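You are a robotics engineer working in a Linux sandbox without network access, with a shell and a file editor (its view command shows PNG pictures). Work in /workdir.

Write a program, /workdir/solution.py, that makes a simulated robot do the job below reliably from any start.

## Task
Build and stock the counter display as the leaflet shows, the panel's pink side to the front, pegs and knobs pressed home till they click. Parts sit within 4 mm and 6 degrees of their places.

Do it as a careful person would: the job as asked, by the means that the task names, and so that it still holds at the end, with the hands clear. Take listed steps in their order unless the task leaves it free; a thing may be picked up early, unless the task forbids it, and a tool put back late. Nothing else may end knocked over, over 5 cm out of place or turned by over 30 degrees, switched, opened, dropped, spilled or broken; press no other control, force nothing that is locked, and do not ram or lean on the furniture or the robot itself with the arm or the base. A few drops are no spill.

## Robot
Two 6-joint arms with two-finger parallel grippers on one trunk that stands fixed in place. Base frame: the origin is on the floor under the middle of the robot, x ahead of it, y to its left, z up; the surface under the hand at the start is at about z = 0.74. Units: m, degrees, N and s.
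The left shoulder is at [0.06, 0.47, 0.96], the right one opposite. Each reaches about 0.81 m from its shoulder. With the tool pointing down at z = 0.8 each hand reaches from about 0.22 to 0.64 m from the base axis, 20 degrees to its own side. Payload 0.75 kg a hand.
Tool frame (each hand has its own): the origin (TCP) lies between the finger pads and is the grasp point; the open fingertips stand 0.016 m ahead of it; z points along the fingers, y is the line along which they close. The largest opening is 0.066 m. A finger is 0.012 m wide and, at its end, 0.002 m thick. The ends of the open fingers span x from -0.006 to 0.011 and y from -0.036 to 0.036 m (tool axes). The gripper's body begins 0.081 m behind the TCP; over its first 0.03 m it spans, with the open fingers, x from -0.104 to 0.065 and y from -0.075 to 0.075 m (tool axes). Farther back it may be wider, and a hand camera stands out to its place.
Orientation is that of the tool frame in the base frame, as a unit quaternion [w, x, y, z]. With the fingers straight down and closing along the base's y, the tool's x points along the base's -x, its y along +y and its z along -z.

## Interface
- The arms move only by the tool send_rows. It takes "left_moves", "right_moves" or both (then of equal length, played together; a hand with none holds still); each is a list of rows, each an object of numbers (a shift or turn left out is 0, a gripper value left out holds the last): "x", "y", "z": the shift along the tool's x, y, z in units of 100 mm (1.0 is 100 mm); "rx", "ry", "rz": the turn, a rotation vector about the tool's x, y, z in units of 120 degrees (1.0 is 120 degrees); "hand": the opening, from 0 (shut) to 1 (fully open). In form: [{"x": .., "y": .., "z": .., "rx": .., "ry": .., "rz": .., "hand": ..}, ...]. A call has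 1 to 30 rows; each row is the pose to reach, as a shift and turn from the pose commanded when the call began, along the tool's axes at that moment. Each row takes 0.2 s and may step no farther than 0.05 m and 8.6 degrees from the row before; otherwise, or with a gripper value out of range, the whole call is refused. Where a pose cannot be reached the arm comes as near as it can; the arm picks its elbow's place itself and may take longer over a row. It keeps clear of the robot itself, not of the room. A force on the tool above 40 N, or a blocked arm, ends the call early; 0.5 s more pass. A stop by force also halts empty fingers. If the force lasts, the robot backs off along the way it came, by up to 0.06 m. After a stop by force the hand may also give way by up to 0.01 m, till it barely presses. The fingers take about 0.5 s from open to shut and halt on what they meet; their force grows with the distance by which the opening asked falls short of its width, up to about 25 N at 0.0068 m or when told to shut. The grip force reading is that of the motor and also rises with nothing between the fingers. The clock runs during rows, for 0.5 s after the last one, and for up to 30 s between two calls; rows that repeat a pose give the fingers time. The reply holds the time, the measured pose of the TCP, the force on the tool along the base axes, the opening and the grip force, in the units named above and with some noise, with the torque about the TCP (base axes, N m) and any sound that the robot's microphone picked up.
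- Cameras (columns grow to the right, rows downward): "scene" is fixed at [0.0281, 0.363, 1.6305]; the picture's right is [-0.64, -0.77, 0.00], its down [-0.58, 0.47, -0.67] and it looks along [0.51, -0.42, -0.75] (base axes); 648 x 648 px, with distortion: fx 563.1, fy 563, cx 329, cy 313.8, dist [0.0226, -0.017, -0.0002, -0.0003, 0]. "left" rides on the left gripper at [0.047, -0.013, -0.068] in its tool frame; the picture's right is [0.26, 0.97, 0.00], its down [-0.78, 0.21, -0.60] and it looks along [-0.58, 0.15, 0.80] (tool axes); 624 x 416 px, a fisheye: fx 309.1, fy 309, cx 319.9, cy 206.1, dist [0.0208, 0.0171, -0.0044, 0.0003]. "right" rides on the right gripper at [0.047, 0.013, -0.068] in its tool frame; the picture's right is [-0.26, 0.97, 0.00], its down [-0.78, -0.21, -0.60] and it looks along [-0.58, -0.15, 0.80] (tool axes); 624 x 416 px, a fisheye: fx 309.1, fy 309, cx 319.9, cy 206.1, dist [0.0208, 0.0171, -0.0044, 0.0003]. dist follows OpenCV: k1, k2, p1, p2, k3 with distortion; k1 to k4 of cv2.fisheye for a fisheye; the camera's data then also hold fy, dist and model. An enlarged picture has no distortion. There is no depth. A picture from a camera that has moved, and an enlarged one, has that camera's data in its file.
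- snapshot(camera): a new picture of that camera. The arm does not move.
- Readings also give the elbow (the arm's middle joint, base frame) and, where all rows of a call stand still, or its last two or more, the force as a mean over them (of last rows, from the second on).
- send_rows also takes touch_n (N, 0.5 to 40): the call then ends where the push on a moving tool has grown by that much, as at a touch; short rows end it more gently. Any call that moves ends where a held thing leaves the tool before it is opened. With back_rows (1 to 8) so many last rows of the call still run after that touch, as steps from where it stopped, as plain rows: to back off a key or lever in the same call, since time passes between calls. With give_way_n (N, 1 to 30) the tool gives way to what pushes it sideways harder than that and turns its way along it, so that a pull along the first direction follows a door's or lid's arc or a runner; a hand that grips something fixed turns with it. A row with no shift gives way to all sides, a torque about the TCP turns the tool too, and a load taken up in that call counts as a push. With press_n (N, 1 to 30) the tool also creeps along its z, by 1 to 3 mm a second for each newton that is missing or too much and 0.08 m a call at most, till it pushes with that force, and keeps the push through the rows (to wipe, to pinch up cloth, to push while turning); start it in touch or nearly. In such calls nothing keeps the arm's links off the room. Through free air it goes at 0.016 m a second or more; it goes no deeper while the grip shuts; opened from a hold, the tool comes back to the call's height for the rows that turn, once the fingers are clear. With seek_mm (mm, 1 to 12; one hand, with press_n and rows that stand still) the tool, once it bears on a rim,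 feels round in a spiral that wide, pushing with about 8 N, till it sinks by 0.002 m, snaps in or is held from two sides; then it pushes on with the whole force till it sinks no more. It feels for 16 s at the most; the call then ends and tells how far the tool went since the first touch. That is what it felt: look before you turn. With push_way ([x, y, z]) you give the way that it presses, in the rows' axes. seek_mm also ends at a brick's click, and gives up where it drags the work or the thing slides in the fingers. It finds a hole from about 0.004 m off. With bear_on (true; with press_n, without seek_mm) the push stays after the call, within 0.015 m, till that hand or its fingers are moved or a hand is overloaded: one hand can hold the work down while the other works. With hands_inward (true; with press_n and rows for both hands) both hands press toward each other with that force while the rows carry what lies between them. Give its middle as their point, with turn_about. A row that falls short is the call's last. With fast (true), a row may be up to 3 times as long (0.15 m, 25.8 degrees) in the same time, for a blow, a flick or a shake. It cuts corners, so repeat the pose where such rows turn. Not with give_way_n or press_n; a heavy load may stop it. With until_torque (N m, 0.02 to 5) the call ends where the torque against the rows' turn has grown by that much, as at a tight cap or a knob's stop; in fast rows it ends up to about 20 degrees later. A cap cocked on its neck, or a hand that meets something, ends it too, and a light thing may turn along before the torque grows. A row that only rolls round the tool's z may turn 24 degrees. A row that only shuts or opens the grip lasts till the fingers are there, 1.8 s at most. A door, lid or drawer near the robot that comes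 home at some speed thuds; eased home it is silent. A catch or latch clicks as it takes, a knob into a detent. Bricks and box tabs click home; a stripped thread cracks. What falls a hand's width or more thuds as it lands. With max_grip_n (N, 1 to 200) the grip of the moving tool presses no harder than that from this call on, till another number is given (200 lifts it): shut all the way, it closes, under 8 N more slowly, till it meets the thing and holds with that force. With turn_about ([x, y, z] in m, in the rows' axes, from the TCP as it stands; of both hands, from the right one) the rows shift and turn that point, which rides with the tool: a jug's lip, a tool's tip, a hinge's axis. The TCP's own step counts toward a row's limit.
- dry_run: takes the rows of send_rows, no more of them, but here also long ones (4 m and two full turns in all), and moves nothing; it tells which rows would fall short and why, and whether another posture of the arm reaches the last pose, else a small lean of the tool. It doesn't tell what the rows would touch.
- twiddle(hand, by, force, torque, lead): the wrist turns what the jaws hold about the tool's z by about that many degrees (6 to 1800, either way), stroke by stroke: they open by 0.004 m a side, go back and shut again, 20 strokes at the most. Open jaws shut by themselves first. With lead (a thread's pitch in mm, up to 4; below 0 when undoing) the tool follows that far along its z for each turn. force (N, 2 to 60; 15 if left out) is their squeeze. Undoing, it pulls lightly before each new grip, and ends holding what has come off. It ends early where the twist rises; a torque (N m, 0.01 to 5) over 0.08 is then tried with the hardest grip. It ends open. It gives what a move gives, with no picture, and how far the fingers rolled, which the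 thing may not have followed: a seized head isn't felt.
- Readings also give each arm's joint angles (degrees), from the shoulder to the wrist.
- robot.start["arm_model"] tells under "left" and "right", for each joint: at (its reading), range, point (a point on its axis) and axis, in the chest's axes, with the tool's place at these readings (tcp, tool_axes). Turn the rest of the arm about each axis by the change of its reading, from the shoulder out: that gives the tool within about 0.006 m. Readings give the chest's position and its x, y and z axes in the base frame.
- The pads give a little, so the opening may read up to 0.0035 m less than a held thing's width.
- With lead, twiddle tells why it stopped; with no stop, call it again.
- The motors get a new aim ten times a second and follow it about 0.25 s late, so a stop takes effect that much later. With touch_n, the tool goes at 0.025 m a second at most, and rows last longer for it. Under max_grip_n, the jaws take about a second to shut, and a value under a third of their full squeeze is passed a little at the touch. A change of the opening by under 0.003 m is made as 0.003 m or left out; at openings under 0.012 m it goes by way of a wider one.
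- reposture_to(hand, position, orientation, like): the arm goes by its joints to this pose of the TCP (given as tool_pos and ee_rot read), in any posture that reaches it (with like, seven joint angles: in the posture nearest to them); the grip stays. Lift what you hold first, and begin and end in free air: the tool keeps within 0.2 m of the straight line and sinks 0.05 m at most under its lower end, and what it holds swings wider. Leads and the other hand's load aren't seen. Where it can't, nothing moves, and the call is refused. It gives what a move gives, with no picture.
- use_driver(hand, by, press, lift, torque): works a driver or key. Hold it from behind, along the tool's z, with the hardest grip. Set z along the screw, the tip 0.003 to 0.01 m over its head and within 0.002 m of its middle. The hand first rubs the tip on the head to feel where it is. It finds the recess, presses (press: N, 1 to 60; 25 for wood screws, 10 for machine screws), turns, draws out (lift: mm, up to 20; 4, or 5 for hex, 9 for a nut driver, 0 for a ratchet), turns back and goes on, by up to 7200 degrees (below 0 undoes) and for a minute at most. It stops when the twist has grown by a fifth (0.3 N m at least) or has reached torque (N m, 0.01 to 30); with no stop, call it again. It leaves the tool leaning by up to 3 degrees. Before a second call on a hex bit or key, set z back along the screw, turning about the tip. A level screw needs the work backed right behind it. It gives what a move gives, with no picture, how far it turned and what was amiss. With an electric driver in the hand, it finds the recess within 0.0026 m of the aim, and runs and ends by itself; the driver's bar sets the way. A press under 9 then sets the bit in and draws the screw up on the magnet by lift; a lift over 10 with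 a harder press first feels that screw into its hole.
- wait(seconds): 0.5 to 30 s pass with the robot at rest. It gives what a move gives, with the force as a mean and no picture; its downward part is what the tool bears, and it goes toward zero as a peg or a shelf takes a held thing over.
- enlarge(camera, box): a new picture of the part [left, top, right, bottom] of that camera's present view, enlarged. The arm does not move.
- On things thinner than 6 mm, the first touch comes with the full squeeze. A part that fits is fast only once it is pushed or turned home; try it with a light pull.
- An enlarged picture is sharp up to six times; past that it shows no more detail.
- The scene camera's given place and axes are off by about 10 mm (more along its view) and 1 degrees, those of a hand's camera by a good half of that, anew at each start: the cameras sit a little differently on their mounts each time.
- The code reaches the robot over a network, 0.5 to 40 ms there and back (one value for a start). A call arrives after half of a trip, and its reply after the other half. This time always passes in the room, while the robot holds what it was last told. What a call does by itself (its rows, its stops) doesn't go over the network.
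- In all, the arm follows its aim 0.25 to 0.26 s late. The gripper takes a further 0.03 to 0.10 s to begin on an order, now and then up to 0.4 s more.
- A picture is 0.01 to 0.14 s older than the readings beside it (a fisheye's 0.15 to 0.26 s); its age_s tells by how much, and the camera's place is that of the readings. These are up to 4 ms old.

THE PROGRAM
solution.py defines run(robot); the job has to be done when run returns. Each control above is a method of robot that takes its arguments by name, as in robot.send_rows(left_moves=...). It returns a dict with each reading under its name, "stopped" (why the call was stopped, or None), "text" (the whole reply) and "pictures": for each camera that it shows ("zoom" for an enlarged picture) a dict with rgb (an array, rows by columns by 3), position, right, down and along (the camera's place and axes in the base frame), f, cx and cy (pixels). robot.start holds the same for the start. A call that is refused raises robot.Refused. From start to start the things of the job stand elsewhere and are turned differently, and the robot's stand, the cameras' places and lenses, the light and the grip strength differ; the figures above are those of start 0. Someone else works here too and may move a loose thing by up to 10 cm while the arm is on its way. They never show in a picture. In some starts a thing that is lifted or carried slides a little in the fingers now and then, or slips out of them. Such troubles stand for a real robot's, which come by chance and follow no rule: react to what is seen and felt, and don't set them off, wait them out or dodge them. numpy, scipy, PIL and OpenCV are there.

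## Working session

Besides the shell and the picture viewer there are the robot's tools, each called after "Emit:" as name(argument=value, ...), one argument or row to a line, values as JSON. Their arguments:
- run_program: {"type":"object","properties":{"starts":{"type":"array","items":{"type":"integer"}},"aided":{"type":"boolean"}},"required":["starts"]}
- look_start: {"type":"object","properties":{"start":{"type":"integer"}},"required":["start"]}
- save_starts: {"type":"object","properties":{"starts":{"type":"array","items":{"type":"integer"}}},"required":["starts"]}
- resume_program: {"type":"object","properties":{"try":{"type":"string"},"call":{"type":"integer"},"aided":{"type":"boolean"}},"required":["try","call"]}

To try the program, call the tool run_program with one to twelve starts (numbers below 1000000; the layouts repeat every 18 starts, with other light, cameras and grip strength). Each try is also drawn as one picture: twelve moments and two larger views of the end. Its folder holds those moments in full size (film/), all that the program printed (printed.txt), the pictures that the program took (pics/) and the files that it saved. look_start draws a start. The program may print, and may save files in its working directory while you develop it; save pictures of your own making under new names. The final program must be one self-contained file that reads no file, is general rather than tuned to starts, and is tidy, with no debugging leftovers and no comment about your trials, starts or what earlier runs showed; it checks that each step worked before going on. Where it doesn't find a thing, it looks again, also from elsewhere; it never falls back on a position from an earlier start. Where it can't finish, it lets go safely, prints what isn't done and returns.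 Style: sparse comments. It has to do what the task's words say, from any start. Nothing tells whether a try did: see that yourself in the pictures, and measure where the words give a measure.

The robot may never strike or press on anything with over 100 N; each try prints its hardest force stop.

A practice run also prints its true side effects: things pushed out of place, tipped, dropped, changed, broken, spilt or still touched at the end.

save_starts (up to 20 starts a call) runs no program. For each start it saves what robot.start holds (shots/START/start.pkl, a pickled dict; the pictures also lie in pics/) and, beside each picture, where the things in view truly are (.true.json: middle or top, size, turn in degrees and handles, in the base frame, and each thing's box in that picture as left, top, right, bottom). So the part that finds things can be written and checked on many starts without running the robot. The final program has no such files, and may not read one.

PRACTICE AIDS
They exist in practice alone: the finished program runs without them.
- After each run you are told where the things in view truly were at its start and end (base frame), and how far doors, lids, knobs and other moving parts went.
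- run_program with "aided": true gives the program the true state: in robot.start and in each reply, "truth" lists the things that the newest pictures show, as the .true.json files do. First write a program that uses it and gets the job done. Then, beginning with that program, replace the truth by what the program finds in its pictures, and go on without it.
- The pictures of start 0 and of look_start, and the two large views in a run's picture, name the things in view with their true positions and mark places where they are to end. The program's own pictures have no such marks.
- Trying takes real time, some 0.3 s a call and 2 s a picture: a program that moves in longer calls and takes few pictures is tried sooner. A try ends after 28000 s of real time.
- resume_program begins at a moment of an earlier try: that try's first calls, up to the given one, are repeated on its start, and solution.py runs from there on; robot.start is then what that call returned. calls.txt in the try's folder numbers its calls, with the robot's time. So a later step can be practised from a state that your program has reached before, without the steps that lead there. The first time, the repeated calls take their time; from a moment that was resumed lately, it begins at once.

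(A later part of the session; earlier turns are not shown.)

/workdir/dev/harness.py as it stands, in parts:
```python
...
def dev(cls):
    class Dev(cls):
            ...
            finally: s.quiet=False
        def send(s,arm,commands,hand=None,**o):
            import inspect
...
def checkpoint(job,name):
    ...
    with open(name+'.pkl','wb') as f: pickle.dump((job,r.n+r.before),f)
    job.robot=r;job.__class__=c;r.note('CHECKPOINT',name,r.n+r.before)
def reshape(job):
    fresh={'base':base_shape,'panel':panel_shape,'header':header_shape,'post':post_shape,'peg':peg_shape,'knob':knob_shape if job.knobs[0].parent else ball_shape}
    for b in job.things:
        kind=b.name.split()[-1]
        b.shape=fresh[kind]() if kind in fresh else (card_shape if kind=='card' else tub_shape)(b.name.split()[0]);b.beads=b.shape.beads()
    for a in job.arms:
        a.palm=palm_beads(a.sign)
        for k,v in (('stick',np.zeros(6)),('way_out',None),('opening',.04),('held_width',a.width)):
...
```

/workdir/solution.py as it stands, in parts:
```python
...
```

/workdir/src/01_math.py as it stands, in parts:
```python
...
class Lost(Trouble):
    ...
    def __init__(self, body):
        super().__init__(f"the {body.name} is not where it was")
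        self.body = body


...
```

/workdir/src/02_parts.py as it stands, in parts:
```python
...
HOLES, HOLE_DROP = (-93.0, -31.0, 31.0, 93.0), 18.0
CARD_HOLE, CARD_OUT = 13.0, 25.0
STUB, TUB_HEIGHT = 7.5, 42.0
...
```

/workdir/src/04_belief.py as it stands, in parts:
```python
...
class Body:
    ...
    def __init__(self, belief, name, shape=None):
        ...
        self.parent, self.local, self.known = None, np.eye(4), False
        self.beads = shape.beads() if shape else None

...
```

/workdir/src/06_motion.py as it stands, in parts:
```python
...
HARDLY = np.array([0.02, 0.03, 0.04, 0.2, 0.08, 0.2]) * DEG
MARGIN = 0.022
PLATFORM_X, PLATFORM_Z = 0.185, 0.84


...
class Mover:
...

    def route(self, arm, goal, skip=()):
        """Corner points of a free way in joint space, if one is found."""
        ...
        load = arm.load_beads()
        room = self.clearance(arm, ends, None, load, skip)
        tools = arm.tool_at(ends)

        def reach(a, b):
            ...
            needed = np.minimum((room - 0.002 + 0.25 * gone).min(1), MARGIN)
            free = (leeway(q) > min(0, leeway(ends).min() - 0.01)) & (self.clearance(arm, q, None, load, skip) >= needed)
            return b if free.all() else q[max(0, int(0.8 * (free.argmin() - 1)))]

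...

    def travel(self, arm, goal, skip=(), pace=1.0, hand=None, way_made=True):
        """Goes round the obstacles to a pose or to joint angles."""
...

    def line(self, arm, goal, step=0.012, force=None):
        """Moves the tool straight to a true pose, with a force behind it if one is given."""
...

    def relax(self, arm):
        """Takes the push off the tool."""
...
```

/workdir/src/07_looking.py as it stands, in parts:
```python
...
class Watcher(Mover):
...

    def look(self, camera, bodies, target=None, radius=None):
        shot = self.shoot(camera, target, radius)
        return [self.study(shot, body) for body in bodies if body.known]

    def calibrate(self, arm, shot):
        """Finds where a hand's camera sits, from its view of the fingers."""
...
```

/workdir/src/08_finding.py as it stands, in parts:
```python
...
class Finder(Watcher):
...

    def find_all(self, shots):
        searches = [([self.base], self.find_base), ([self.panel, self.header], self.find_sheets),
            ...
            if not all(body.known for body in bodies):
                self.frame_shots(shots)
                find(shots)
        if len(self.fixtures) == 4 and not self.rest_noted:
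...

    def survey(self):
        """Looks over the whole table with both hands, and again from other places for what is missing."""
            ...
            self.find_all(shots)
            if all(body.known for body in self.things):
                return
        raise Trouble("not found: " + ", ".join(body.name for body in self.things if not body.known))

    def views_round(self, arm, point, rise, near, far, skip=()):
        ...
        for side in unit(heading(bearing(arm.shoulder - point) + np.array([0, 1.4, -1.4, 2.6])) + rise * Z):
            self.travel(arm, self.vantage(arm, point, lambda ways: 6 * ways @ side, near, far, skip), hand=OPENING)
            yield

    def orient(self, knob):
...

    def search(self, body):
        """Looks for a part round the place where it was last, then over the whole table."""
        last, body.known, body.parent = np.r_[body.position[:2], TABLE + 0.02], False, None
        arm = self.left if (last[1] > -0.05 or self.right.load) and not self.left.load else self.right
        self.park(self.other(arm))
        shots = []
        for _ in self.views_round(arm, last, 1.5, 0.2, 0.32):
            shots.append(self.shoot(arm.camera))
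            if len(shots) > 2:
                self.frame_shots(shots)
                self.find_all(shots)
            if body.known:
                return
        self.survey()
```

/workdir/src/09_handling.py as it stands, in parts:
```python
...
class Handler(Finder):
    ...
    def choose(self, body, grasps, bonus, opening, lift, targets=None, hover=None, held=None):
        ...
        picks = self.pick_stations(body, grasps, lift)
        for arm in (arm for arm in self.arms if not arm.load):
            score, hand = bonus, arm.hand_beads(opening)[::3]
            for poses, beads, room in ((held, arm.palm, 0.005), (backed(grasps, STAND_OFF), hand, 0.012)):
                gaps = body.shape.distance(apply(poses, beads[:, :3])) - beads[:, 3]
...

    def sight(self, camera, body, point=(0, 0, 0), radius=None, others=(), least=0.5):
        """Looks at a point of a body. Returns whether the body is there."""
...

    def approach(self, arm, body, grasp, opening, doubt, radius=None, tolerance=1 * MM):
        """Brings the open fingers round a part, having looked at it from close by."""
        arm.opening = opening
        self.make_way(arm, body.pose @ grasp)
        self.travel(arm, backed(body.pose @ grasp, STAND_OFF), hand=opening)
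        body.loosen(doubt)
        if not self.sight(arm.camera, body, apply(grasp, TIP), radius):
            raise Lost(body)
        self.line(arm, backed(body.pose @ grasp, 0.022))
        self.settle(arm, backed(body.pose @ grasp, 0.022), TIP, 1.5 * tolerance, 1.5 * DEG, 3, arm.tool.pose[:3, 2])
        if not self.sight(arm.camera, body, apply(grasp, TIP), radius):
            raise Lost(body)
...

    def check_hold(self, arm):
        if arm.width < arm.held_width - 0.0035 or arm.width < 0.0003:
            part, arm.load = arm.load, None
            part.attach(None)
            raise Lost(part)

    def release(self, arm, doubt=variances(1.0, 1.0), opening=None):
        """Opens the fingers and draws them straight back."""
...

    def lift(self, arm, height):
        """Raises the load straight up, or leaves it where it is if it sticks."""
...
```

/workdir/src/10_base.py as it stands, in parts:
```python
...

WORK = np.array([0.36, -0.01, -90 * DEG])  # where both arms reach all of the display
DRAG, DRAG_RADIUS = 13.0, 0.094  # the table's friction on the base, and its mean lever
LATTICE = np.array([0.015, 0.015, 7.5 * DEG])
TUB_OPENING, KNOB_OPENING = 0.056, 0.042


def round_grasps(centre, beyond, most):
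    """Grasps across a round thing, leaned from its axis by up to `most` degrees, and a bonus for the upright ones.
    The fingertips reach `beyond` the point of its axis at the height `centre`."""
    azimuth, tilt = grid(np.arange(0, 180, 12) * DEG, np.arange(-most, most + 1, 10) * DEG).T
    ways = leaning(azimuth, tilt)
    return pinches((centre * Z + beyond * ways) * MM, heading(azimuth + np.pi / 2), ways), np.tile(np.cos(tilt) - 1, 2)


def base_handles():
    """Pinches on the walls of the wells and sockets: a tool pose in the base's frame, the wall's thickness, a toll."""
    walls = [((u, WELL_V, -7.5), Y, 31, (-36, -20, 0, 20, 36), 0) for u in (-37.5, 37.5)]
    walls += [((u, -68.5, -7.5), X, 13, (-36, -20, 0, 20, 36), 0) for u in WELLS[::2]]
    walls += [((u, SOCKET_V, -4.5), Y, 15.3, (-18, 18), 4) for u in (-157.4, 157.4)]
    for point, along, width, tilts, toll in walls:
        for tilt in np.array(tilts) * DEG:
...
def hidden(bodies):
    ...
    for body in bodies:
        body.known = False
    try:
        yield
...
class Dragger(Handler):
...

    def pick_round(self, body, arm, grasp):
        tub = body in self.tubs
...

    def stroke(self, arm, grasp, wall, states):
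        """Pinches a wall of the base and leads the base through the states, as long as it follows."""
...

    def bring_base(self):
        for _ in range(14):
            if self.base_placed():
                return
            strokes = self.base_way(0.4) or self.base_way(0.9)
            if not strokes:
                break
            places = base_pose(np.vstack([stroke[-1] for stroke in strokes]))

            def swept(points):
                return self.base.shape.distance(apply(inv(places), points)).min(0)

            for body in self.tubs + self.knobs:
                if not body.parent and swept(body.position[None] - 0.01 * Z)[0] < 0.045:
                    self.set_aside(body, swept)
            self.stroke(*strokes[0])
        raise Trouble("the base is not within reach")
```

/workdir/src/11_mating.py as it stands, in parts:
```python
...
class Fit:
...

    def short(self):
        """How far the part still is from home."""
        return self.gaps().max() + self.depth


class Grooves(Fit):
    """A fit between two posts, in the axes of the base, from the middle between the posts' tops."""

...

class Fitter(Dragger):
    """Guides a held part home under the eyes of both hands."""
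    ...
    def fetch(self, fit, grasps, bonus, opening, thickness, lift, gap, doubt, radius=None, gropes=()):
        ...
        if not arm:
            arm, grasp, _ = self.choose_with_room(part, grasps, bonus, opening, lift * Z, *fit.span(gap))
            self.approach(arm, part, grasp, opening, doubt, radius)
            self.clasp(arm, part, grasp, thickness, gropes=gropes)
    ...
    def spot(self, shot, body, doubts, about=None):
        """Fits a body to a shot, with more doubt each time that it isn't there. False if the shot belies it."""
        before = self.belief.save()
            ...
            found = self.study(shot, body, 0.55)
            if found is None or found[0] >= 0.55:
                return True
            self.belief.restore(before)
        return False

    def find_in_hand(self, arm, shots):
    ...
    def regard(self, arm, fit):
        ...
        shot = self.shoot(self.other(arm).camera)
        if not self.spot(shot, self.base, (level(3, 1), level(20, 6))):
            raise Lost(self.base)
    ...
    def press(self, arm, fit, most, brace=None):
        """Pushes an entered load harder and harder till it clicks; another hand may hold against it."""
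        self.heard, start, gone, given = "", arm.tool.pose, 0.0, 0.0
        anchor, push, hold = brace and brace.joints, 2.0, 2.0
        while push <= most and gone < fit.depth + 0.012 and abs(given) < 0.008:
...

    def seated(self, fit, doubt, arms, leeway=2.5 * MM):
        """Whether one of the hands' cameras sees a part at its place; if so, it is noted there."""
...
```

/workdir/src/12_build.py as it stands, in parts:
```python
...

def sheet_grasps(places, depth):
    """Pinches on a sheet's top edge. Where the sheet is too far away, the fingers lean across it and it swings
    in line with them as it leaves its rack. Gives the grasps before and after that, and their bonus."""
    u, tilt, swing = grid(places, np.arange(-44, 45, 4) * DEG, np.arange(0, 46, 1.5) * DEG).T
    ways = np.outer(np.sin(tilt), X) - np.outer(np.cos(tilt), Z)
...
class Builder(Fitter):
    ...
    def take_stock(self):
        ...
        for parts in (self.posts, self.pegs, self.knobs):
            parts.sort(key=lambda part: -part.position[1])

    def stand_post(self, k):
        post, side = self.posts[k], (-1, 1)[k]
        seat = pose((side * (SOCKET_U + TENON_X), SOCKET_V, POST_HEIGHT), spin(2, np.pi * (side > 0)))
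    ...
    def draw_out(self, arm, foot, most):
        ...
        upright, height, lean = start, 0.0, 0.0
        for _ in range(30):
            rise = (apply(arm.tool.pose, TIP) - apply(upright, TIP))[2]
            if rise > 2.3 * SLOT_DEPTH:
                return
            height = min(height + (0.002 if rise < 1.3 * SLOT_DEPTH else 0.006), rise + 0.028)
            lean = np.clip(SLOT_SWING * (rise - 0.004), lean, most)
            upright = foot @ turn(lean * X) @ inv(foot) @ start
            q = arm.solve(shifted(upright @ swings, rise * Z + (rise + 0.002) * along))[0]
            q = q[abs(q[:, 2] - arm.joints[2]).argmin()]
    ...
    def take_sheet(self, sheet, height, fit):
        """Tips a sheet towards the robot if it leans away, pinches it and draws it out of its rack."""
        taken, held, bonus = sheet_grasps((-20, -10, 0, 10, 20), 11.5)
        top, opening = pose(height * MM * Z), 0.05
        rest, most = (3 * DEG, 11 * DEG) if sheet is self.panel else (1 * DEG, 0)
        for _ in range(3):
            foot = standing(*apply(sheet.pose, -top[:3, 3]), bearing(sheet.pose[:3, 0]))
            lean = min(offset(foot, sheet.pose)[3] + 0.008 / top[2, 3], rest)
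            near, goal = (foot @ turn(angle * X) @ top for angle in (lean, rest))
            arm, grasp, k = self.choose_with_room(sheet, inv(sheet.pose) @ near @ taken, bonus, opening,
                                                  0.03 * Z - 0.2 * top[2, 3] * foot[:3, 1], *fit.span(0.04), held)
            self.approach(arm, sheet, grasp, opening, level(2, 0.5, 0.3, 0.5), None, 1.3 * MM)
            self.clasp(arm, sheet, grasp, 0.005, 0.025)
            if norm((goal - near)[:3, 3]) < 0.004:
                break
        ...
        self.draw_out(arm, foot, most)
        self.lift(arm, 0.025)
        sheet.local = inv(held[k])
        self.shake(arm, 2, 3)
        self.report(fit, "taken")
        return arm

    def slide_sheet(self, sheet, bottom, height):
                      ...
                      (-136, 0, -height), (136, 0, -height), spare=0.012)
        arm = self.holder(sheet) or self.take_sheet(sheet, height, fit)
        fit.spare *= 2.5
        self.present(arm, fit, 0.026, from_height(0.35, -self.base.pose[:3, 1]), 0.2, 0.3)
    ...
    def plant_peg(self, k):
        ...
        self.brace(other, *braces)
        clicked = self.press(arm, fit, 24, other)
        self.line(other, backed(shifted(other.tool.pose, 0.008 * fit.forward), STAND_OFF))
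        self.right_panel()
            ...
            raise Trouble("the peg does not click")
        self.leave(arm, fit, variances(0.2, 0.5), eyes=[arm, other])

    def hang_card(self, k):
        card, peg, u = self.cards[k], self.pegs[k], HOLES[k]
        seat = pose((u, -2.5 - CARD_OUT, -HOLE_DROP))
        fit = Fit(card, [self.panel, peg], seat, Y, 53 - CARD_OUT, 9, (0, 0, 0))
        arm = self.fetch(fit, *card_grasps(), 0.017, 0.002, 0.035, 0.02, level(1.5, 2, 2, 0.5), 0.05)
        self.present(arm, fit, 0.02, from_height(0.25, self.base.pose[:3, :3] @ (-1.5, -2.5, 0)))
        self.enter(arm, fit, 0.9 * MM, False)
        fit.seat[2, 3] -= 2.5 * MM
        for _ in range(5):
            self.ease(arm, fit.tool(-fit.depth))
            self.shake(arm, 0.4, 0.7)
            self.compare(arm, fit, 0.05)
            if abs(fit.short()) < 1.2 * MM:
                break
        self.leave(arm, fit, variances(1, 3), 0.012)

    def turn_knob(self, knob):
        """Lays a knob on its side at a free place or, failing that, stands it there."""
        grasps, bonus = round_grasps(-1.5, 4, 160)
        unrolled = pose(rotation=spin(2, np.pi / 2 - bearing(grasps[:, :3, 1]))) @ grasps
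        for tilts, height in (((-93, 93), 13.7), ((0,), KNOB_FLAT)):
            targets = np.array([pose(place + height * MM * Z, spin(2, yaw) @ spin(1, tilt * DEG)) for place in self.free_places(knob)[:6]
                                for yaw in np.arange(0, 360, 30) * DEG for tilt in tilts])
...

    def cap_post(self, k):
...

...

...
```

```bash
cd /workdir; cp -r src src_066; cat > /tmp/e.py <<'E'
from ed import *
# ---- motion
swap('06_motion.py','    def travel(self','    def line(self','''    def draw_in(self, arm):
        """Bends an outstretched elbow. Friction feigns a great force there, unless shoulder and elbow move in turn."""
        bend = STRETCHED - arm.joints[2]
        steps = arm.joints + bend * np.array([[0, 0, 0, 0, 0, 0], [0, -0.7, 0, 0, 0, 0], [0, -0.7, 1, 0, 0, 0]])
        wrists = arm.chain(arm.true(steps))[0][:, 3]
        steps[1:, 3:] = arm.solve(shifted(arm.tool.pose, wrists[1:] - wrists[0]))[0][:, 3:]
        path = np.vstack([a + eased(bend / (3 * DEG))[:, None] * (b - a) for a, b in zip(steps, steps[1:])])
        room = self.clearance(arm, np.vstack([arm.joints, path]), None, arm.load_beads())
        if leeway(path).min() > 0 and room.min() > min(room[0] - 0.002, MARGIN):
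            self.follow(arm, path)

    def travel(self, arm, goal, hand=None, way_made=True):
        """Goes round the obstacles to a pose or to joint angles."""
        if np.ndim(goal) == 2:
            goal, slack = arm.solve(goal)
            if slack < -0.03:
                raise Trouble(f"out of the {arm.side} arm's reach")
        for _ in range(4):
            if arm.joints[2] < min(STRETCHED - 4 * DEG, goal[2] - 10 * DEG):
                self.draw_in(arm)
            if arm.calls > 15:
                self.resume(arm)
            way, path = self.route(arm, goal), [arm.joints]
            if not way and not self.other(arm).load and way_made:
                self.park(self.other(arm), False)
                way = self.route(arm, goal)
            if not way:
                raise Trouble(f"no free way for the {arm.side} arm")
            for corner in way:
                poses = arm.flange(np.linspace(path[-1], corner, 20))
                length = max(19 * strides(poses, 0.043, 7.5 * DEG).max(), abs(corner - path[-1]).max() / (9 * DEG))
                path += list(path[-1] + eased(length)[:, None] * (corner - path[-1]))
            if self.follow(arm, path[1:], hand=None if arm.load else hand, rest=True):
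                return
            self.check_hold(arm)
            if arm.joints[2] > STRETCHED + 5 * DEG:
                break
        raise Trouble(f"the {arm.side} arm was stopped on its way")

''')
sub('06_motion.py',('MARGIN = 0.022\n','MARGIN = 0.022\nSTRETCHED = 46 * DEG\n'),
 ('def route(self, arm, goal, skip=()):','def route(self, arm, goal):'),
 ('room = self.clearance(arm, ends, None, load, skip)','room = self.clearance(arm, ends, None, load)'),
 ('(self.clearance(arm, q, None, load, skip) >= needed)','(self.clearance(arm, q, None, load) >= needed)'),
 ('''    def relax(self, arm):''','''    def check_hold(self, arm):
        if arm.load and (arm.width < arm.held_width - 0.0035 or arm.width < 0.0003):
            part, arm.load = arm.load, None
            part.attach(None)
            raise Lost(part)

    def relax(self, arm):'''))
swap('09_handling.py','    def check_hold(self','    def release(self','')
sub('01_math.py',('''        self.body = body
''','''        body.known = False
'''))
# ---- finding
swap('08_finding.py','    def find_all(self','    def survey(self','''    def find_part(self, body, shots):
        """Finds a single part, where it was last or at the start, or else anywhere on the table."""
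        if body.origin is not None and self.identify([body], [[body.pose], [body.origin]], variances(4, 4), shots, 0.55):
            return
        if body is self.base:
            self.find_base(shots)
        elif body in self.tubs:
            self.find_tub(body, shots)
        elif body in self.knobs:
            self.find_knob(body, shots)

    def find_all(self, shots):
        racked = [([self.panel, self.header], self.find_sheets), (self.posts, self.find_posts),
                  (self.cards, self.find_cards), (self.pegs, self.find_pegs)]
        self.frame_shots(shots)
        if not self.base.known:
            self.find_part(self.base, shots)
        for bodies, find in racked:
            if not all(body.known or body.origin is not None for body in bodies):
                self.frame_shots(shots)
                find(shots)
        self.frame_shots(shots)
        if len(self.fixtures) == 4 and not self.rest_noted:
            self.find_rest(shots)
        for body in self.things[1:]:
            if not body.known:
                self.find_part(body, shots)

''')
swap('08_finding.py','    def search(self',None,'''    def search(self, body):
        """Looks for a part round the place where it was last, then over the whole table."""
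        body.attach(None)
        arm = self.left if (body.position[1] > -0.05 or self.right.load) and not self.left.load else self.right
        self.park(self.other(arm))
        shots = []
        for _ in self.views_round(arm, np.r_[body.position[:2], (body.position[2] + TABLE) / 2], 1.2, 0.2, 0.32):
            shots.append(self.shoot(arm.camera))
            if len(shots) > 2:
                self.find_all(shots)
            if body.known:
                return
        self.survey()
''')
sub('08_finding.py',('''near, far, skip), hand=OPENING)
            yield
''','''near, far, skip), hand=OPENING)
            yield arm
'''),
('''                self.frame_shots(shots)
                knob.shape = knob_shape()''','''                self.frame_shots(shots)
                knob.shape = knob_shape()'''),
('''            for arm in self.arms:
                self.park(self.other(arm))
                for joints in SURVEY:''','''            for arm in (arm for arm in self.arms if not arm.load):
                self.park(self.other(arm))
                for joints in SURVEY:'''))
sub('04_belief.py',('''        self.beads = shape''','''        self.origin = None  # where it was first found
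        self.beads = shape'''))
# ---- handling
sub('09_handling.py',
('''        arm.opening = opening
        self.make_way''','''        arm.opening, least = opening, 0.33 if body in self.cards else 0.5
        self.make_way'''),
('''        body.loosen(doubt)
        if not self.sight(arm.camera, body, apply(grasp, TIP), radius):''','''        body.loosen(doubt)
        if not self.sight(arm.camera, body, apply(grasp, TIP), radius, least):'''),
('''arm.tool.pose[:3, 2])
        if not self.sight(arm.camera, body, apply(grasp, TIP), radius):''','''arm.tool.pose[:3, 2])
        if not self.sight(arm.camera, body, apply(grasp, TIP), radius, least):'''))
swap('09_handling.py','    def sight(self','    def approach(self','''    def sight(self, camera, body, point=(0, 0, 0), radius=None, least=0.5):
        """Looks at a point of a body. Returns whether the body is there."""
        found = self.study(self.shoot(camera, None if radius is None else apply(body.pose, point), radius), body, least)
        return found is not None and found[0] >= least

''')
swap('09_handling.py','    def lift(self',None,'''    def lift(self, arm, way):
        """Draws the load straight out of its place, or leaves it there if it sticks."""
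        start, name = arm.tool.pose, arm.load.name
        for _ in range(3):
            self.line(arm, shifted(start, way), 0.008)
            self.check_hold(arm)
            if (arm.tool.pose - start)[:3, 3] @ unit(way) > norm(way) - 0.012:
                return
        self.line(arm, start, 0.006)
        self.release(arm)
        raise Trouble(f"the {name} did not come up")

    def set_down(self, arm, target):
        """Lowers the load to a pose on the table till it bears on it, and lets go."""
        goal = target @ inv(arm.load.local)
        self.make_way(arm, goal)
        self.travel(arm, shifted(goal, 0.04 * Z))
        self.line(arm, shifted(goal, 0.011 * Z))
        self.check_hold(arm)
        for _ in range(7):
            height = arm.tool.position[2]
            self.ease(arm, shifted(goal, (height - 0.003 - goal[2, 3]) * Z), force=-1.5 * Z, learn=0)
            if arm.tool.position[2] > max(height - 0.001, 0) and height < goal[2, 3] + 0.009:
                break
        self.release(arm, variances(2, 1 if arm.load in self.tubs else 5))
'''.replace('max(height - 0.001, 0)','height - 0.001'))
sub('07_looking.py',('''    def look(self, camera, bodies, target=None, radius=None):
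        shot = self.shoot(camera, target, radius)
        return [self.study(shot, body) for body in bodies if body.known]

''',''))
# ---- base
sub('10_base.py',('TUB_OPENING, KNOB_OPENING = 0.056, 0.042\n','''# For tubs and knobs: the opening, the thickness, and the ways to set them down (tilts and height), the better first.
TUB = 0.056, 0.041, (((0,), TUB_HEIGHT), ((-90, 90), 21))
KNOB = 0.042, 0.0275, (((0,), KNOB_FLAT), ((-93, 93), 13.7))
'''))
swap('10_base.py','def round_grasps','def base_handles','''def round_grasps(centre, beyond, most):
    """Grasps across a round thing, leaned from its axis by up to `most` degrees. The fingertips reach
    `beyond` the point of its axis at the height `centre`."""
    azimuth, tilt = grid(np.arange(0, 180, 12) * DEG, np.arange(-most, most + 1, 10) * DEG).T
    ways = leaning(azimuth, tilt)
    return pinches((centre * Z + beyond * ways) * MM, heading(azimuth + np.pi / 2), ways)


def steepness(body, grasps):
    """A bonus for grasps that come from above, and along a round thing's axis."""
    return -(body.pose @ grasps)[:, 2, 2] - 0.5 * grasps[:, 2, 2] - 1.5


''')
swap('10_base.py','    def pick_round(self','    def stroke(self','''    def free_places(self, body, swept):
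        """Some places on the table near a loose part that are free, and out of the way."""
        places = grid(np.arange(0.26, 0.47, 0.02), np.arange(-0.54, 0.39, 0.02), [TABLE + 0.004])
        places = places[(self.gaps(places[:, None], 0.0, [body], most=0.07, floor=-1) > 0.06) & (swept(places) > 0.07)]
        before_pegs = np.array([apply(peg.pose, -0.13 * Z) for peg in self.pegs])
        places = places[np.argsort(norm(places - body.position) + 0.3 * (cdist(places, before_pegs).min(1) < 0.07))[:48:6]]
        return places - 0.004 * Z

    def set_aside(self, body, swept=lambda places: 1.0, choose=None):
        """Stands a tub or a knob at a free place or, failing that, lays it there on its side."""
        tub, choose = body in self.tubs, choose or self.choose_with_room
        opening, thickness, rests = TUB if tub else KNOB
        if not tub:
            self.orient(body)
        grasps = round_grasps(-18, 0, 50 if body.pose[2, 2] > 0.9 else 160) if tub else round_grasps(-1.5, 4, 160)
        unrolled = pose(rotation=spin(2, np.pi / 2 - bearing(grasps[:, :3, 1]))) @ grasps
        for tilts, height in rests:
            targets = np.array([pose(place + height * MM * Z, spin(2, yaw) @ spin(1, tilt * DEG))
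                                for place in self.free_places(body, swept) for yaw in np.arange(0, 360, 30) * DEG for tilt in tilts])
            with contextlib.suppress(NoHold):
                arm, grasp, k = choose(body, grasps, steepness(body, grasps), opening, 0.045 * Z, targets, 0.04 * Z, unrolled)
                self.approach(arm, body, grasp, opening, variances(2.5, 0), 0.04)
                self.clasp(arm, body, grasp, thickness)
                self.lift(arm, 0.045 * Z)
                targets = targets @ unrolled[k] @ inv(grasp)
                return self.set_down(arm, self.best_target(arm, targets, 0.04 * Z, -2 * norm(targets[:, :3, 3] - body.position)))
        raise NoHold(f"no way to move the {body.name}")

    def loose_parts(self):
        return [body for body in self.tubs + self.knobs if body.known and not body.parent]

    def choose_with_room(self, part, grasps, bonus, opening, lift, *rest):
        """Chooses a grasp, and first moves loose parts aside if they leave none."""
        with contextlib.suppress(NoHold):
            return self.choose(part, grasps, bonus, opening, lift, *rest)
        loose = [body for body in self.loose_parts() if body is not part]
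        with hidden(loose):
            arm, grasp, _ = self.choose(part, grasps, bonus, opening, lift, *rest)
        centres, radii = arm.beads(arm.solve(self.pick_stations(part, grasp, lift))[0], opening)

        def swept(points):
            return np.min([cdist(points + 0.02 * Z, station) - radii for station in centres], (0, 2))

        for body in loose:
            if swept(body.position[None] - 0.03 * Z)[0] < 0.035:
                self.set_aside(body, swept, self.choose)
        return self.choose(part, grasps, bonus, opening, lift, *rest)

''')
swap('10_base.py','    def bring_base(self',None,'''    def bring_base(self):
        for _ in range(20):
            if self.base_placed():
                return
            strokes = self.base_way(0.4) or self.base_way(0.9)
            if not strokes:
                break
            places = base_pose(np.vstack([stroke[-1] for stroke in strokes]))

            def swept(points):
                return self.base.shape.distance(apply(inv(places), points)).min(0)

            in_way = [body for body in self.loose_parts() if swept(body.position[None] - 0.01 * Z)[0] < 0.045]
            if in_way:
                self.set_aside(in_way[RNG.integers(len(in_way))], swept)
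            else:
                self.stroke(*strokes[0])
        raise Trouble("the base is not within reach")
''')
# ---- mating
sub('11_mating.py',('''    def short(self):
        """How far the part still is from home."""
        return self.gaps().max() + self.depth
''','''    def short(self):
        """How far the part still is from home."""
        return self.gaps().max() + self.depth

    def engaged(self):
        return self.gaps().min() < 0 and self.short() > -0.03 and norm(self.aside()).max() < 0.008
'''),
('''class Fitter(Dragger):''','''class Hook(Fit):
    """A fit on a peg, from the peg's collar and in the panel's axes as the peg slants them."""

    def frame(self):
        panel, peg = (host.pose for host in self.hosts)
        return pose(peg[:3, 3], alignment(panel[:3, 1], peg[:3, 2]) @ panel[:3, :3])


class Fitter(Dragger):'''),
('''            arm, grasp, _ = self.choose_with_room(part, grasps, bonus, opening, lift * Z, *fit.span(gap))
''','''            lift = (fit.gaps().min() - gap) * fit.forward if fit.engaged() else lift * Z
            arm, grasp, _ = self.choose_with_room(part, grasps, bonus, opening, lift, *fit.span(gap))
'''),
('''        """Fits a body to a shot, with more doubt each time that it isn't there. False if the shot belies it."""''',
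'''        """Fits a body to a shot, with more doubt each time that it isn't there. Returns how many of its
        edge points are seen, or None if the shot belies it."""'''),
('''            if found is None or found[0] >= 0.55:
                return True
            self.belief.restore(before)
        return False
''','''            if found and found[0] >= 0.55:
                return found[1]
            self.belief.restore(before)
            if not found:
                return 0
'''),
('if not self.spot(shot, self.base, (level(3, 1), level(20, 6))):','if self.spot(shot, self.base, (level(3, 1), level(20, 6))) is None:'),
('''        self.heard, start, gone, given = "", arm.tool.pose, 0.0, 0.0
''','''        self.heard, start, gone, given = "", shifted(arm.tool.pose, -fit.aside().mean(0)), 0.0, 0.0
'''))
swap('11_mating.py','    def seated(self',None,'''    def check_seat(self, fit, doubt, arms, leeway):
        """Looks whether a part is at its place, from more sides if need be, and notes it there."""
        part, released, astray = fit.part, fit.part.pose, 0
        along = pose(fit.home[:3, 3], alignment(Z, fit.forward))
        doubts = [variances(np.array([0.3, 0.3, 2]), 0.3), variances(np.array([1.5, 1.5, 3]), 2),
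                  variances(np.array([1.5, 1.5, 5 + fit.spare / MM]), 3)]
        for arm in itertools.chain(arms, self.views_round(arms[0], fit.home[:3, 3], 0.7, 0.16, 0.3, [part])):
            part.put(fit.home, doubt, self.base if self.base in fit.hosts else fit.hosts[0])
            shot = self.shoot(arm.camera, part.position, max(0.045, 1.3 * part.shape.radius()))
            for host in fit.hosts:
                self.study(shot, host)
            seen = self.spot(shot, part, doubts, along) or 0
            print("  > left", part.name, round(seen), twist(offset(fit.home, part.pose)))
            if seen > 25 and abs(fit.short()) < leeway:
                part.put(part.pose if part in self.pegs else fit.home, doubt, part.parent)
                return
            astray += seen > 25
            if astray == 2:
                part.attach(None)
                raise Trouble(f"the {part.name} is not home")
        part.put(released, doubt)
        raise Lost(part)

    def leave(self, arm, fit, doubt, opening=None, eyes=None, leeway=2.5 * MM):
        """Lets go of a part at its place, and checks that it stays there."""
        arm.way_out = None
        self.relax(arm)
        self.release(arm, opening=opening)
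        self.check_seat(fit, doubt, eyes or [self.other(arm), arm], leeway)
''')
# ---- build
sub('12_build.py',('''            parts.sort(key=lambda part: -part.position[1])
''','''            parts.sort(key=lambda part: -part.position[1])
        for part in self.things:
            part.origin = part.pose
'''),
('''        for _ in range(30):
            rise =''','''        for _ in range(40):
            rise ='''),
('if rise > 2.3 * SLOT_DEPTH:','if rise > (3.4 if arm.width < 0.0055 else 5) * SLOT_DEPTH:'),
('(0.002 if rise < 1.3 * SLOT_DEPTH else 0.006)','(0.002 if rise < 1.3 * SLOT_DEPTH else 0.007)'),
('rise * Z + (rise + 0.002) * along','rise * Z + min(rise + 0.002, 1.6 * SLOT_DEPTH) * along'),
('''        self.lift(arm, 0.025)
''',''),
('''        arm = self.holder(sheet) or self.take_sheet(sheet, height, fit)
''','''        if not (self.holder(sheet) or fit.engaged()):
            self.take_sheet(sheet, height, fit)
        _, grasps, bonus = sheet_grasps((-20, 0, 20), 11.5, 0)
        arm = self.fetch(fit, grasps, bonus, 0.02, 0.005, 0.05, 0.026, variances(1, 0.5))
'''),
('''        self.report(fit, "taken")
        return arm
''','''        self.report(fit, "taken")
'''),
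('def sheet_grasps(places, depth):','def sheet_grasps(places, depth, most):'),
('np.arange(0, 46, 1.5) * DEG','np.arange(0, most + 1, 1.5) * DEG'),
('sheet_grasps((-20, -10, 0, 10, 20), 11.5)','sheet_grasps((-20, -10, 0, 10, 20), 11.5, 45)'),
('''        clicked = self.press(arm, fit, 24, other)
''','''        for _ in range(3):
            if clicked := self.press(arm, fit, 22, other):
                break
            self.line(arm, shifted(arm.tool.pose, -0.008 * fit.forward), 0.004)
            self.shake(arm, 2, 2)
            self.compare(arm, fit, both=True)
            self.ease(arm, fit.tool(0.003))
            self.ease(arm, fit.tool(0.0005))
'''),
('self.leave(arm, fit, variances(0.2, 0.5), eyes=[arm, other])','self.leave(arm, fit, variances(0.2, 0.8), eyes=[arm, other], leeway=3.5 * MM)'))
swap('12_build.py','    def hang_card(self','    def steps(self','''    def hang_card(self, k):
        card = self.cards[k]
        fit = Hook(card, [self.panel, self.pegs[k]], pose(-CARD_OUT * Y), Y, 53 - CARD_OUT, 9, (0, 0, 0), sway=0.002)
        arm = self.fetch(fit, *card_grasps(), 0.017, 0.002, 0.035, 0.02, level(1.5, 2, 2, 0.5), 0.05)
        self.present(arm, fit, 0.02, from_height(0.25, self.base.pose[:3, :3] @ (-1.5, -2.5, 0)))
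        self.enter(arm, fit, 0.9 * MM, False)
        for _ in range(5):
            self.ease(arm, fit.tool(-fit.depth))
            self.shake(arm, 0.4, 0.7)
            self.compare(arm, fit, 0.05)
            if abs(fit.short()) < 1.0 * MM:
                break
        fit.seat[2, 3] -= CARD_SAG * MM
        self.ease(arm, fit.tool(-fit.depth))
        self.leave(arm, fit, variances(0.7, 3), 0.012, leeway=3 * MM)

    def fetch_round(self, fit, grasps, kind):
        """Takes a tub or a knob up, first turning it over if no grasp suits both it and its place."""
        part = fit.part
        for _ in range(4):
            if part in self.knobs and not self.holder(part):
                self.orient(part)
            with contextlib.suppress(NoHold):
                return self.fetch(fit, grasps, steepness(part, grasps), *kind[:2], 0.045, 0.03, variances(2, 0), 0.04)
            self.set_aside(part)
        raise Trouble(f"the {part.name} can't be brought the right way up")

    def cap_post(self, k):
        fit = Fit(self.knobs[k], [self.posts[k]], pose(KNOB_FLAT * Z), -Z, DOWEL, 1.5, (0, 0, -KNOB_FLAT),
                  rolls=range(0, 360, 20), sway=0.001, capture=0.002)
        arm = self.fetch_round(fit, round_grasps(-1.5, 4, 100), KNOB)
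        self.present(arm, fit, 0.02, from_height(0.1), 0.12, 0.24)
        self.enter(arm, fit, 0.8 * MM, True)
        if not self.press(arm, fit, 24):
            raise Trouble("the knob does not click")
        self.leave(arm, fit, variances(0.2, 0.5), leeway=3.5 * MM)

    def place_tub(self, k):
        fit = Fit(self.tubs[k], [self.base], pose((WELLS[k], WELL_V, TUB_HEIGHT - WELL_DEPTH)), -Z, WELL_DEPTH, 4,
                  (0, 0, -TUB_HEIGHT), rolls=range(0, 360, 20))
        arm = self.fetch_round(fit, round_grasps(-18, 0, 50), TUB)
        self.present(arm, fit, 0.02, from_height(0.5, -self.base.pose[:3, 1]), 0.14, 0.28)
        self.enter(arm, fit, 0.9 * MM, False)
        self.drive(arm, fit, (1, 3), 1.5 * MM)
        self.leave(arm, fit, variances(0.7, 0.5))

''')
swap('12_build.py','    def recover(self',None,'''    def recover(self):
        for arm in self.arms:
            with contextlib.suppress(Lost):
                self.check_hold(arm)
            if arm.load and arm.way_out is not None:
                self.line(arm, arm.way_out, 0.006)
            arm.way_out = None
        for body in self.things:
            if not body.known and body.origin is not None:
                self.search(body)

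    def persist(self, step, *parts):
        """Does a step, and sets things right and tries again where it goes wrong."""
        trouble = None
        for _ in range(TRIES):
            try:
                if trouble:
                    self.recover()
                    if step != self.take_stock and not self.base_placed(1.3):
                        self.withdraw()
                        self.bring_base()
                return step(*parts)
            except Trouble as new:
                trouble = new
                print(trouble)
        raise trouble
''')
sub('02_parts.py',('CARD_HOLE, CARD_OUT = 13.0, 25.0','CARD_HOLE, CARD_OUT, CARD_SAG = 13.0, 25.0, 2.5'))
E
./py /tmp/e.py; grep -n "skip=\|pace\|\.look(\|self.lift(\|pick_round\|_OPENING" src/*.py | cut -c1-150
```

```text
src/01_math.py:156:    """A convex piece, kept as half spaces."""
src/01_math.py:255:                    beads += [np.r_[c, 0] for c in np.linspace(a, b, int(norm(b - a) / 0.012) + 2)]
src/02_parts.py:71:    angles = np.linspace(0, np.pi, 11)
src/02_parts.py:109:        beads += [(x, inner + radius, z, radius) for x in np.linspace(left + radius, right - radius, count)]
src/02_parts.py:115:    beads = [(x, y, -84, 15) for x in (-8, 5) for y in np.linspace(-64, 64, 9)]
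src/05_arm.py:150:        links = [shoulder + np.linspace(0, 1, 5)[:, None] * (elbow - shoulder),
src/05_arm.py:151:                 elbow + np.linspace(0.12, 0.9, 8)[:, None] * (wrist - elbow)]
src/06_motion.py:38:    def obstacles(self, skip=()):
src/06_motion.py:41:    def gaps(self, centres, radii, skip=(), arm=None, most=0.05, floor=TABLE):
src/06_motion.py:68:    def clearance(self, arm, q, width=None, load=None, skip=(), alone=False):
src/06_motion.py:73:        """Corner points of a free way in joint space, if one is found."""
src/06_motion.py:81:            q = np.linspace(a, b, int(norm((b - a) * EFFORT) / 0.012) + 2)
src/06_motion.py:206:                poses = arm.flange(np.linspace(path[-1], corner, 20))
src/07_looking.py:87:    def covered(self, points, eyes, spheres, skip=()):
src/07_looking.py:123:    def vantage(self, arm, points, rate, near=0.13, far=0.28, skip=(), ahead=()):
src/08_finding.py:210:    def views_round(self, arm, point, rise, near, far, skip=()):
src/09_handling.py:81:        mine = arm.beads(np.linspace(arm.joints, arm.solve(goal)[0], 4)[1:])[0].reshape(-1, 3)
src/10_base.py:80:        rim = np.array([(u, v, -30) for u, v in grid(np.linspace(-165, 165, 23), np.linspace(-75, 75, 11))
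src/10_base.py:167:                self.lift(arm, 0.045 * Z)
src/11_mating.py:88:            self.lift(arm, lift)
src/11_mating.py:241:        for share in np.linspace(1, 0, int(push / 5) + 2)[1:]:
```

```bash
cd /workdir; cat > /tmp/e.py <<'E'
from ed import *
sub('01_math.py',('body.known = False\n','body.lost = True\n'))
sub('04_belief.py',('''        self.origin = None  # where it was first found
''','''        self.origin, self.lost = None, True  # where it was first found, and whether it has to be looked for
'''))
swap('08_finding.py','    def find_part(self','    def survey(self','''    def find_part(self, body, shots):
        """Finds a single part, where it was last or at the start, or else anywhere on the table."""
        if body.origin is not None and self.identify([body], [[body.pose], [body.origin]], variances(4, 4), shots, 0.55):
            return
        if body in self.tubs:
            self.find_tub(body, shots)
        elif body in self.knobs:
            self.find_knob(body, shots)

    def find_all(self, shots):
        """Finds the lost parts. One that isn't found still counts as an obstacle where it was last."""
        lost = [body for body in self.things if body.lost]
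        for body in lost:
            body.known = False
        for bodies, find in (([self.base], self.find_base), ([self.panel, self.header], self.find_sheets),
                             (self.posts, self.find_posts), (self.cards, self.find_cards), (self.pegs, self.find_pegs)):
            if not all(body.known or body.origin is not None and body is not self.base for body in bodies):
                self.frame_shots(shots)
                find(shots)
        self.frame_shots(shots)
        if len(self.fixtures) == 4 and not self.rest_noted:
            self.find_rest(shots)
        for body in lost:
            if not body.known and body is not self.base:
                self.find_part(body, shots)
        for body in lost:
            body.lost, body.known = not body.known, body.known or body.origin is not None

''')
sub('08_finding.py',('''            if all(body.known for body in self.things):
                return
        raise Trouble("not found: " + ", ".join(body.name for body in self.things if not body.known))''',
'''            if not any(body.lost for body in self.things):
                return
        raise Trouble("not found: " + ", ".join(body.name for body in self.things if body.lost))'''),
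('''/ 2], 1.2, 0.2, 0.32):''','''/ 2], 1.2, 0.2, 0.32, [body]):'''),
('''            if body.known:
                return
        self.survey()''','''            if not body.lost:
                return
        self.survey()'''))
sub('12_build.py',('if not body.known and body.origin is not None:','if body.lost and body.origin is not None:'),
('''        self.ease(arm, fit.tool(-fit.depth))
        self.leave(''','''        self.ease(arm, fit.tool(-fit.depth))
        self.right_panel()
        self.leave('''))
sub('/workdir/dev/harness.py',
('''        def send(s,arm''','''        def survey(s):
            s.kept=[]
            try: return cls.survey(s)
            finally:
                if not os.path.exists('sv.pkl'): pickle.dump((s.robot.start,[None,None]+s.kept),open('sv.pkl','wb'))
                s.kept=None
        def picture(s,camera,*a):
            p=cls.picture(s,camera,*a)
            if getattr(s,'kept',None) is not None and len(s.kept)<10: s.kept.append((camera.name,p,Shot(None,None,s.arms).stance))
            return p
        def find_all(s,shots):
            cls.find_all(s,shots)
            if any(b.lost for b in s.things): s.robot.note('missing:',[b.name for b in s.things if b.lost])
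        def send(s,arm'''),
('''    for a in job.arms:
        a.palm''','''    for b in job.things:
        if not hasattr(b,'origin'): b.origin,b.lost=b.pose,False
    for a in job.arms:
        a.palm'''),
('''    job.robot=r;job.__class__=c;r.note''','''    job.robot=r;job.__class__=c;r.note'''))
E
./py /tmp/e.py; cat > dev/t11.py <<'E'
from dry import *
import dry as D
def go(k,work=None,verbose=False):
    if work is not None: lib.WORK[:2]=work
    w=dry_world(k,Builder);T=truth(k)
    for parts in (w.posts,w.pegs,w.knobs): parts.sort(key=lambda p:-p.position[1])
    for b in w.knobs:
        t=min((t for t in T if 'knob' in t['name']),key=lambda t:norm(t['centre']-b.position)) if k!=16 else None
        if t: b.local=pose(t['centre'],spin(2,(t['yaw']-90)*DEG)@spin(1,t['tilt']*DEG))
    def orient(knob): knob.shape=knob_shape()
    w.orient=orient
    out=[]
    def pr(*a):
        if a[0] in('GRASP','GRASP brace'): out.append('%s:%s'%(str(a[1])[:6] if a[0]=='GRASP' else 'brace',a[-1]))
        elif a[0]=='  > braced': out.append('J3=%s'%a[-1].split()[2])
        elif isinstance(a[0],Exception): out.append('!!'+str(a[0]))
    lib.print=pr
    def stroke(arm,grasp,wall,states): w.base.local=base_pose(states[-1]);out.append('stroke')
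    w.stroke=stroke
    def draw_out(arm,foot,most): arm.joints=arm.solve(shifted(arm.tool.pose,(-.01,0,.05)))[0]
    w.draw_out=draw_out
    old=w.leave
    def leave(arm,fit,*a,**k): out.append('@%s%d'%(arm.side[0],arm.joints[2]/DEG));old(arm,fit,*a,**k)
    w.leave=leave
    def sd(arm,target):
        b=arm.load;Builder.set_down(w,arm,target);b.local=target
    w.set_down=sd
    def press(arm,fit,*a): arm.joints=arm.solve(fit.tool(-fit.depth))[0];return True
    w.press=press
    for name,f,*a in w.steps()[1:]:
        t0=time.time();out.append('| '+name.split()[0][:5])
        try: w.persist(f,*a)
        except Trouble as e: out.append('FAILED');break
    print(k,work,' '.join(out),flush=True)
if __name__=='__main__':
    lib.TRIES=2
    for a in sys.argv[1:]:
        k,*wk=a.split(',');go(int(k),[float(v) for v in wk] or None)
E
(time ./py t11.py 0) 2>&1 | tail -20
```

```text
0 None | placi green :0.74 black :0.4 stroke | right post:0.5 @l61 | left post:0.78 @l111 | panel panel:-12.09 @l80 | peg peg:0.01 brace:-0.63 J3=66 @r64 | peg peg:-0.22 brace:0.0 J3=62 @r66 | peg peg:-0.16 brace:-0.39 J3=59 @r66 | peg peg:-0.41 brace:-2.56 J3=34 @r69 | red red ca:-0.9 @r52 | yello yellow:-0.17 @r67 | blue blue c:-0.32 @r75 | purpl purple:0.04 @r78 | heade header:-6.93 @l78 | left knob:-2.05 black :0.79 knob:-2.05 @l116 | right knob:-1.27 knob:-0.96 @l63 | black black :0.49 @l91 | orang orange:0.47 @r77 | green green :0.33 @r94 | drawi

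real	1m25.503s
user	1m51.562s
sys	0m0.939s
```

```bash
cd /workdir; export OMP_NUM_THREADS=1 OPENBLAS_NUM_THREADS=1; (./py t11.py 7,0.36,-0.01 7,0.345,0.015 > /tmp/a1 2>&1 &  ./py t11.py 7,0.35,0.005 7,0.335,0.01 >/tmp/a2 2>&1; wait); cat /tmp/a1 /tmp/a2
```

```text
Traceback (most recent call last):
  File "/workdir/dev/t11.py", line 38, in <module>
    k,*wk=a.split(',');go(int(k),[float(v) for v in wk] or None)
                       ~~^^^^^^^^^^^^^^^^^^^^^^^^^^^^^^^^^^^^^^^
  File "/workdir/dev/t11.py", line 5, in go
    w=dry_world(k,Builder);T=truth(k)
  File "/workdir/dev/dry.py", line 22, in dry_world
    w=world(k,dry(cls));reshape(w);lib.print=lambda *a,**k:None
  File "/workdir/dev/d8.py", line 3, in world
    w=pickle.load(open(f'/workdir/data/w_{k}.pkl','rb'));w.__class__=cls;w.rest_noted=True;return w
                  ~~~~^^^^^^^^^^^^^^^^^^^^^^^^^^^^^^^^^
FileNotFoundError: [Errno 2] No such file or directory: '/workdir/data/w_7.pkl'
Traceback (most recent call last):
  File "/workdir/dev/t11.py", line 38, in <module>
    k,*wk=a.split(',');go(int(k),[float(v) for v in wk] or None)
                       ~~^^^^^^^^^^^^^^^^^^^^^^^^^^^^^^^^^^^^^^^
  File "/workdir/dev/t11.py", line 5, in go
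    w=dry_world(k,Builder);T=truth(k)
  File "/workdir/dev/dry.py", line 22, in dry_world
    w=world(k,dry(cls));reshape(w);lib.print=lambda *a,**k:None
  File "/workdir/dev/d8.py", line 3, in world
    w=pickle.load(open(f'/workdir/data/w_{k}.pkl','rb'));w.__class__=cls;w.rest_noted=True;return w
                  ~~~~^^^^^^^^^^^^^^^^^^^^^^^^^^^^^^^^^
FileNotFoundError: [Errno 2] No such file or directory: '/workdir/data/w_7.pkl'
```

```bash
cd /workdir; export OMP_NUM_THREADS=1 OPENBLAS_NUM_THREADS=1; (./py t11.py 4,0.36,-0.01 4,0.345,0.015 > /tmp/a1 2>&1 &  ./py t11.py 4,0.35,0.005 4,0.335,0.01 >/tmp/a2 2>&1; wait); cat /tmp/a1 /tmp/a2
```

```text
4 [0.36, -0.01] | placi knob:-0.33 black :-0.26 green :0.32 orange:0.78 stroke | right post:0.46 @l60 | left post:0.78 @l110 | panel panel:-10.4 @l79 | peg peg:0.02 brace:-0.66 J3=65 @r66 | peg peg:-0.08 brace:-0.11 J3=58 @r66 | peg peg:-0.23 brace:-0.42 J3=58 @r68 | peg peg:-0.32 brace:-2.82 J3=39 @r71 | red red ca:-0.77 @r54 | yello yellow:-0.15 @r65 | blue blue c:-0.47 @r77 | purpl purple:0.04 @r79 | heade header:-5.37 @l78 | left knob:0.15 @l85 | right knob:-2.31 @l44 | black black :0.29 @r63 | orang orange:0.35 @l69 | green green :0.04 @l70 | drawi
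4 [0.345, 0.015] | placi black :-0.26 knob:-0.33 green :0.32 orange:0.78 stroke | right post:0.8 @l67 | left post:0.66 @l119 | panel panel:-9.4 @l85 | peg peg:-0.05 brace:-0.33 J3=75 @r63 | peg peg:-0.14 brace:0.16 J3=68 @r65 | peg peg:-0.32 brace:-0.13 J3=61 @r63 | peg peg:-0.38 brace:-1.07 J3=52 @r70 | red red ca:-0.95 @r48 | yello yellow:-0.19 @r64 | blue blue c:-0.49 @r73 | purpl purple:0.04 @r76 | heade header:-5.29 @l86 | left knob:0.16 @l92 | right knob:-1.39 @l56 | black black :0.14 @r60 | orang orange:0.38 @l78 | green green :0.28 @l62 | drawi
4 [0.35, 0.005] | placi knob:-0.39 black :-0.22 green :0.32 orange:0.78 stroke | right post:0.7 @l68 | left post:0.66 @l116 | panel panel:-9.67 @l81 | peg peg:-0.02 brace:-0.43 J3=71 @r66 | peg peg:-0.11 brace:0.08 J3=64 @r63 | peg peg:-0.27 brace:-0.22 J3=66 @r65 | peg peg:-0.36 brace:-1.39 J3=46 @r73 | red red ca:-0.86 @r51 | yello yellow:-0.17 @r66 | blue blue c:-0.48 @r75 | purpl purple:0.04 @r78 | heade header:-5.31 @l83 | left knob:0.15 @l89 | right knob:-1.59 @l53 | black black :0.29 @r71 | orang orange:0.24 @l81 | green green :0.14 @l59 | drawi
4 [0.335, 0.01] | placi knob:-0.33 green :0.32 orange:0.78 black :-0.22 stroke | right post:0.83 @l68 | left post:0.66 @l118 | panel panel:-9.34 @l86 | peg peg:-0.0 brace:-0.21 J3=69 @r64 | peg peg:-0.1 brace:0.19 J3=70 @r65 | peg peg:-0.25 brace:-0.04 J3=63 @r67 | peg peg:-0.34 brace:-0.95 J3=54 @r70 | red red ca:-0.8 @r53 | yello yellow:-0.15 @r68 | blue blue c:-0.48 @r77 | purpl purple:0.04 @r79 | heade header:-5.3 @l87 | left knob:0.16 @l93 | right knob:-1.37 @l56 | black black :0.23 @r62 | orang orange:0.38 @l77 | green green :0.26 @l62 | drawi
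```

```bash
cd /workdir; sed -i 's/WORK = np.array(\[0.36, -0.01,/WORK = np.array([0.34, 0.012,/' src/10_base.py; grep -n "^WORK" src/10_base.py; sed -i 's/TRIES=3/TRIES=4/' solution.py
```

```text
4:WORK = np.array([0.34, 0.012, -90 * DEG])  # where both arms reach all of the display
```

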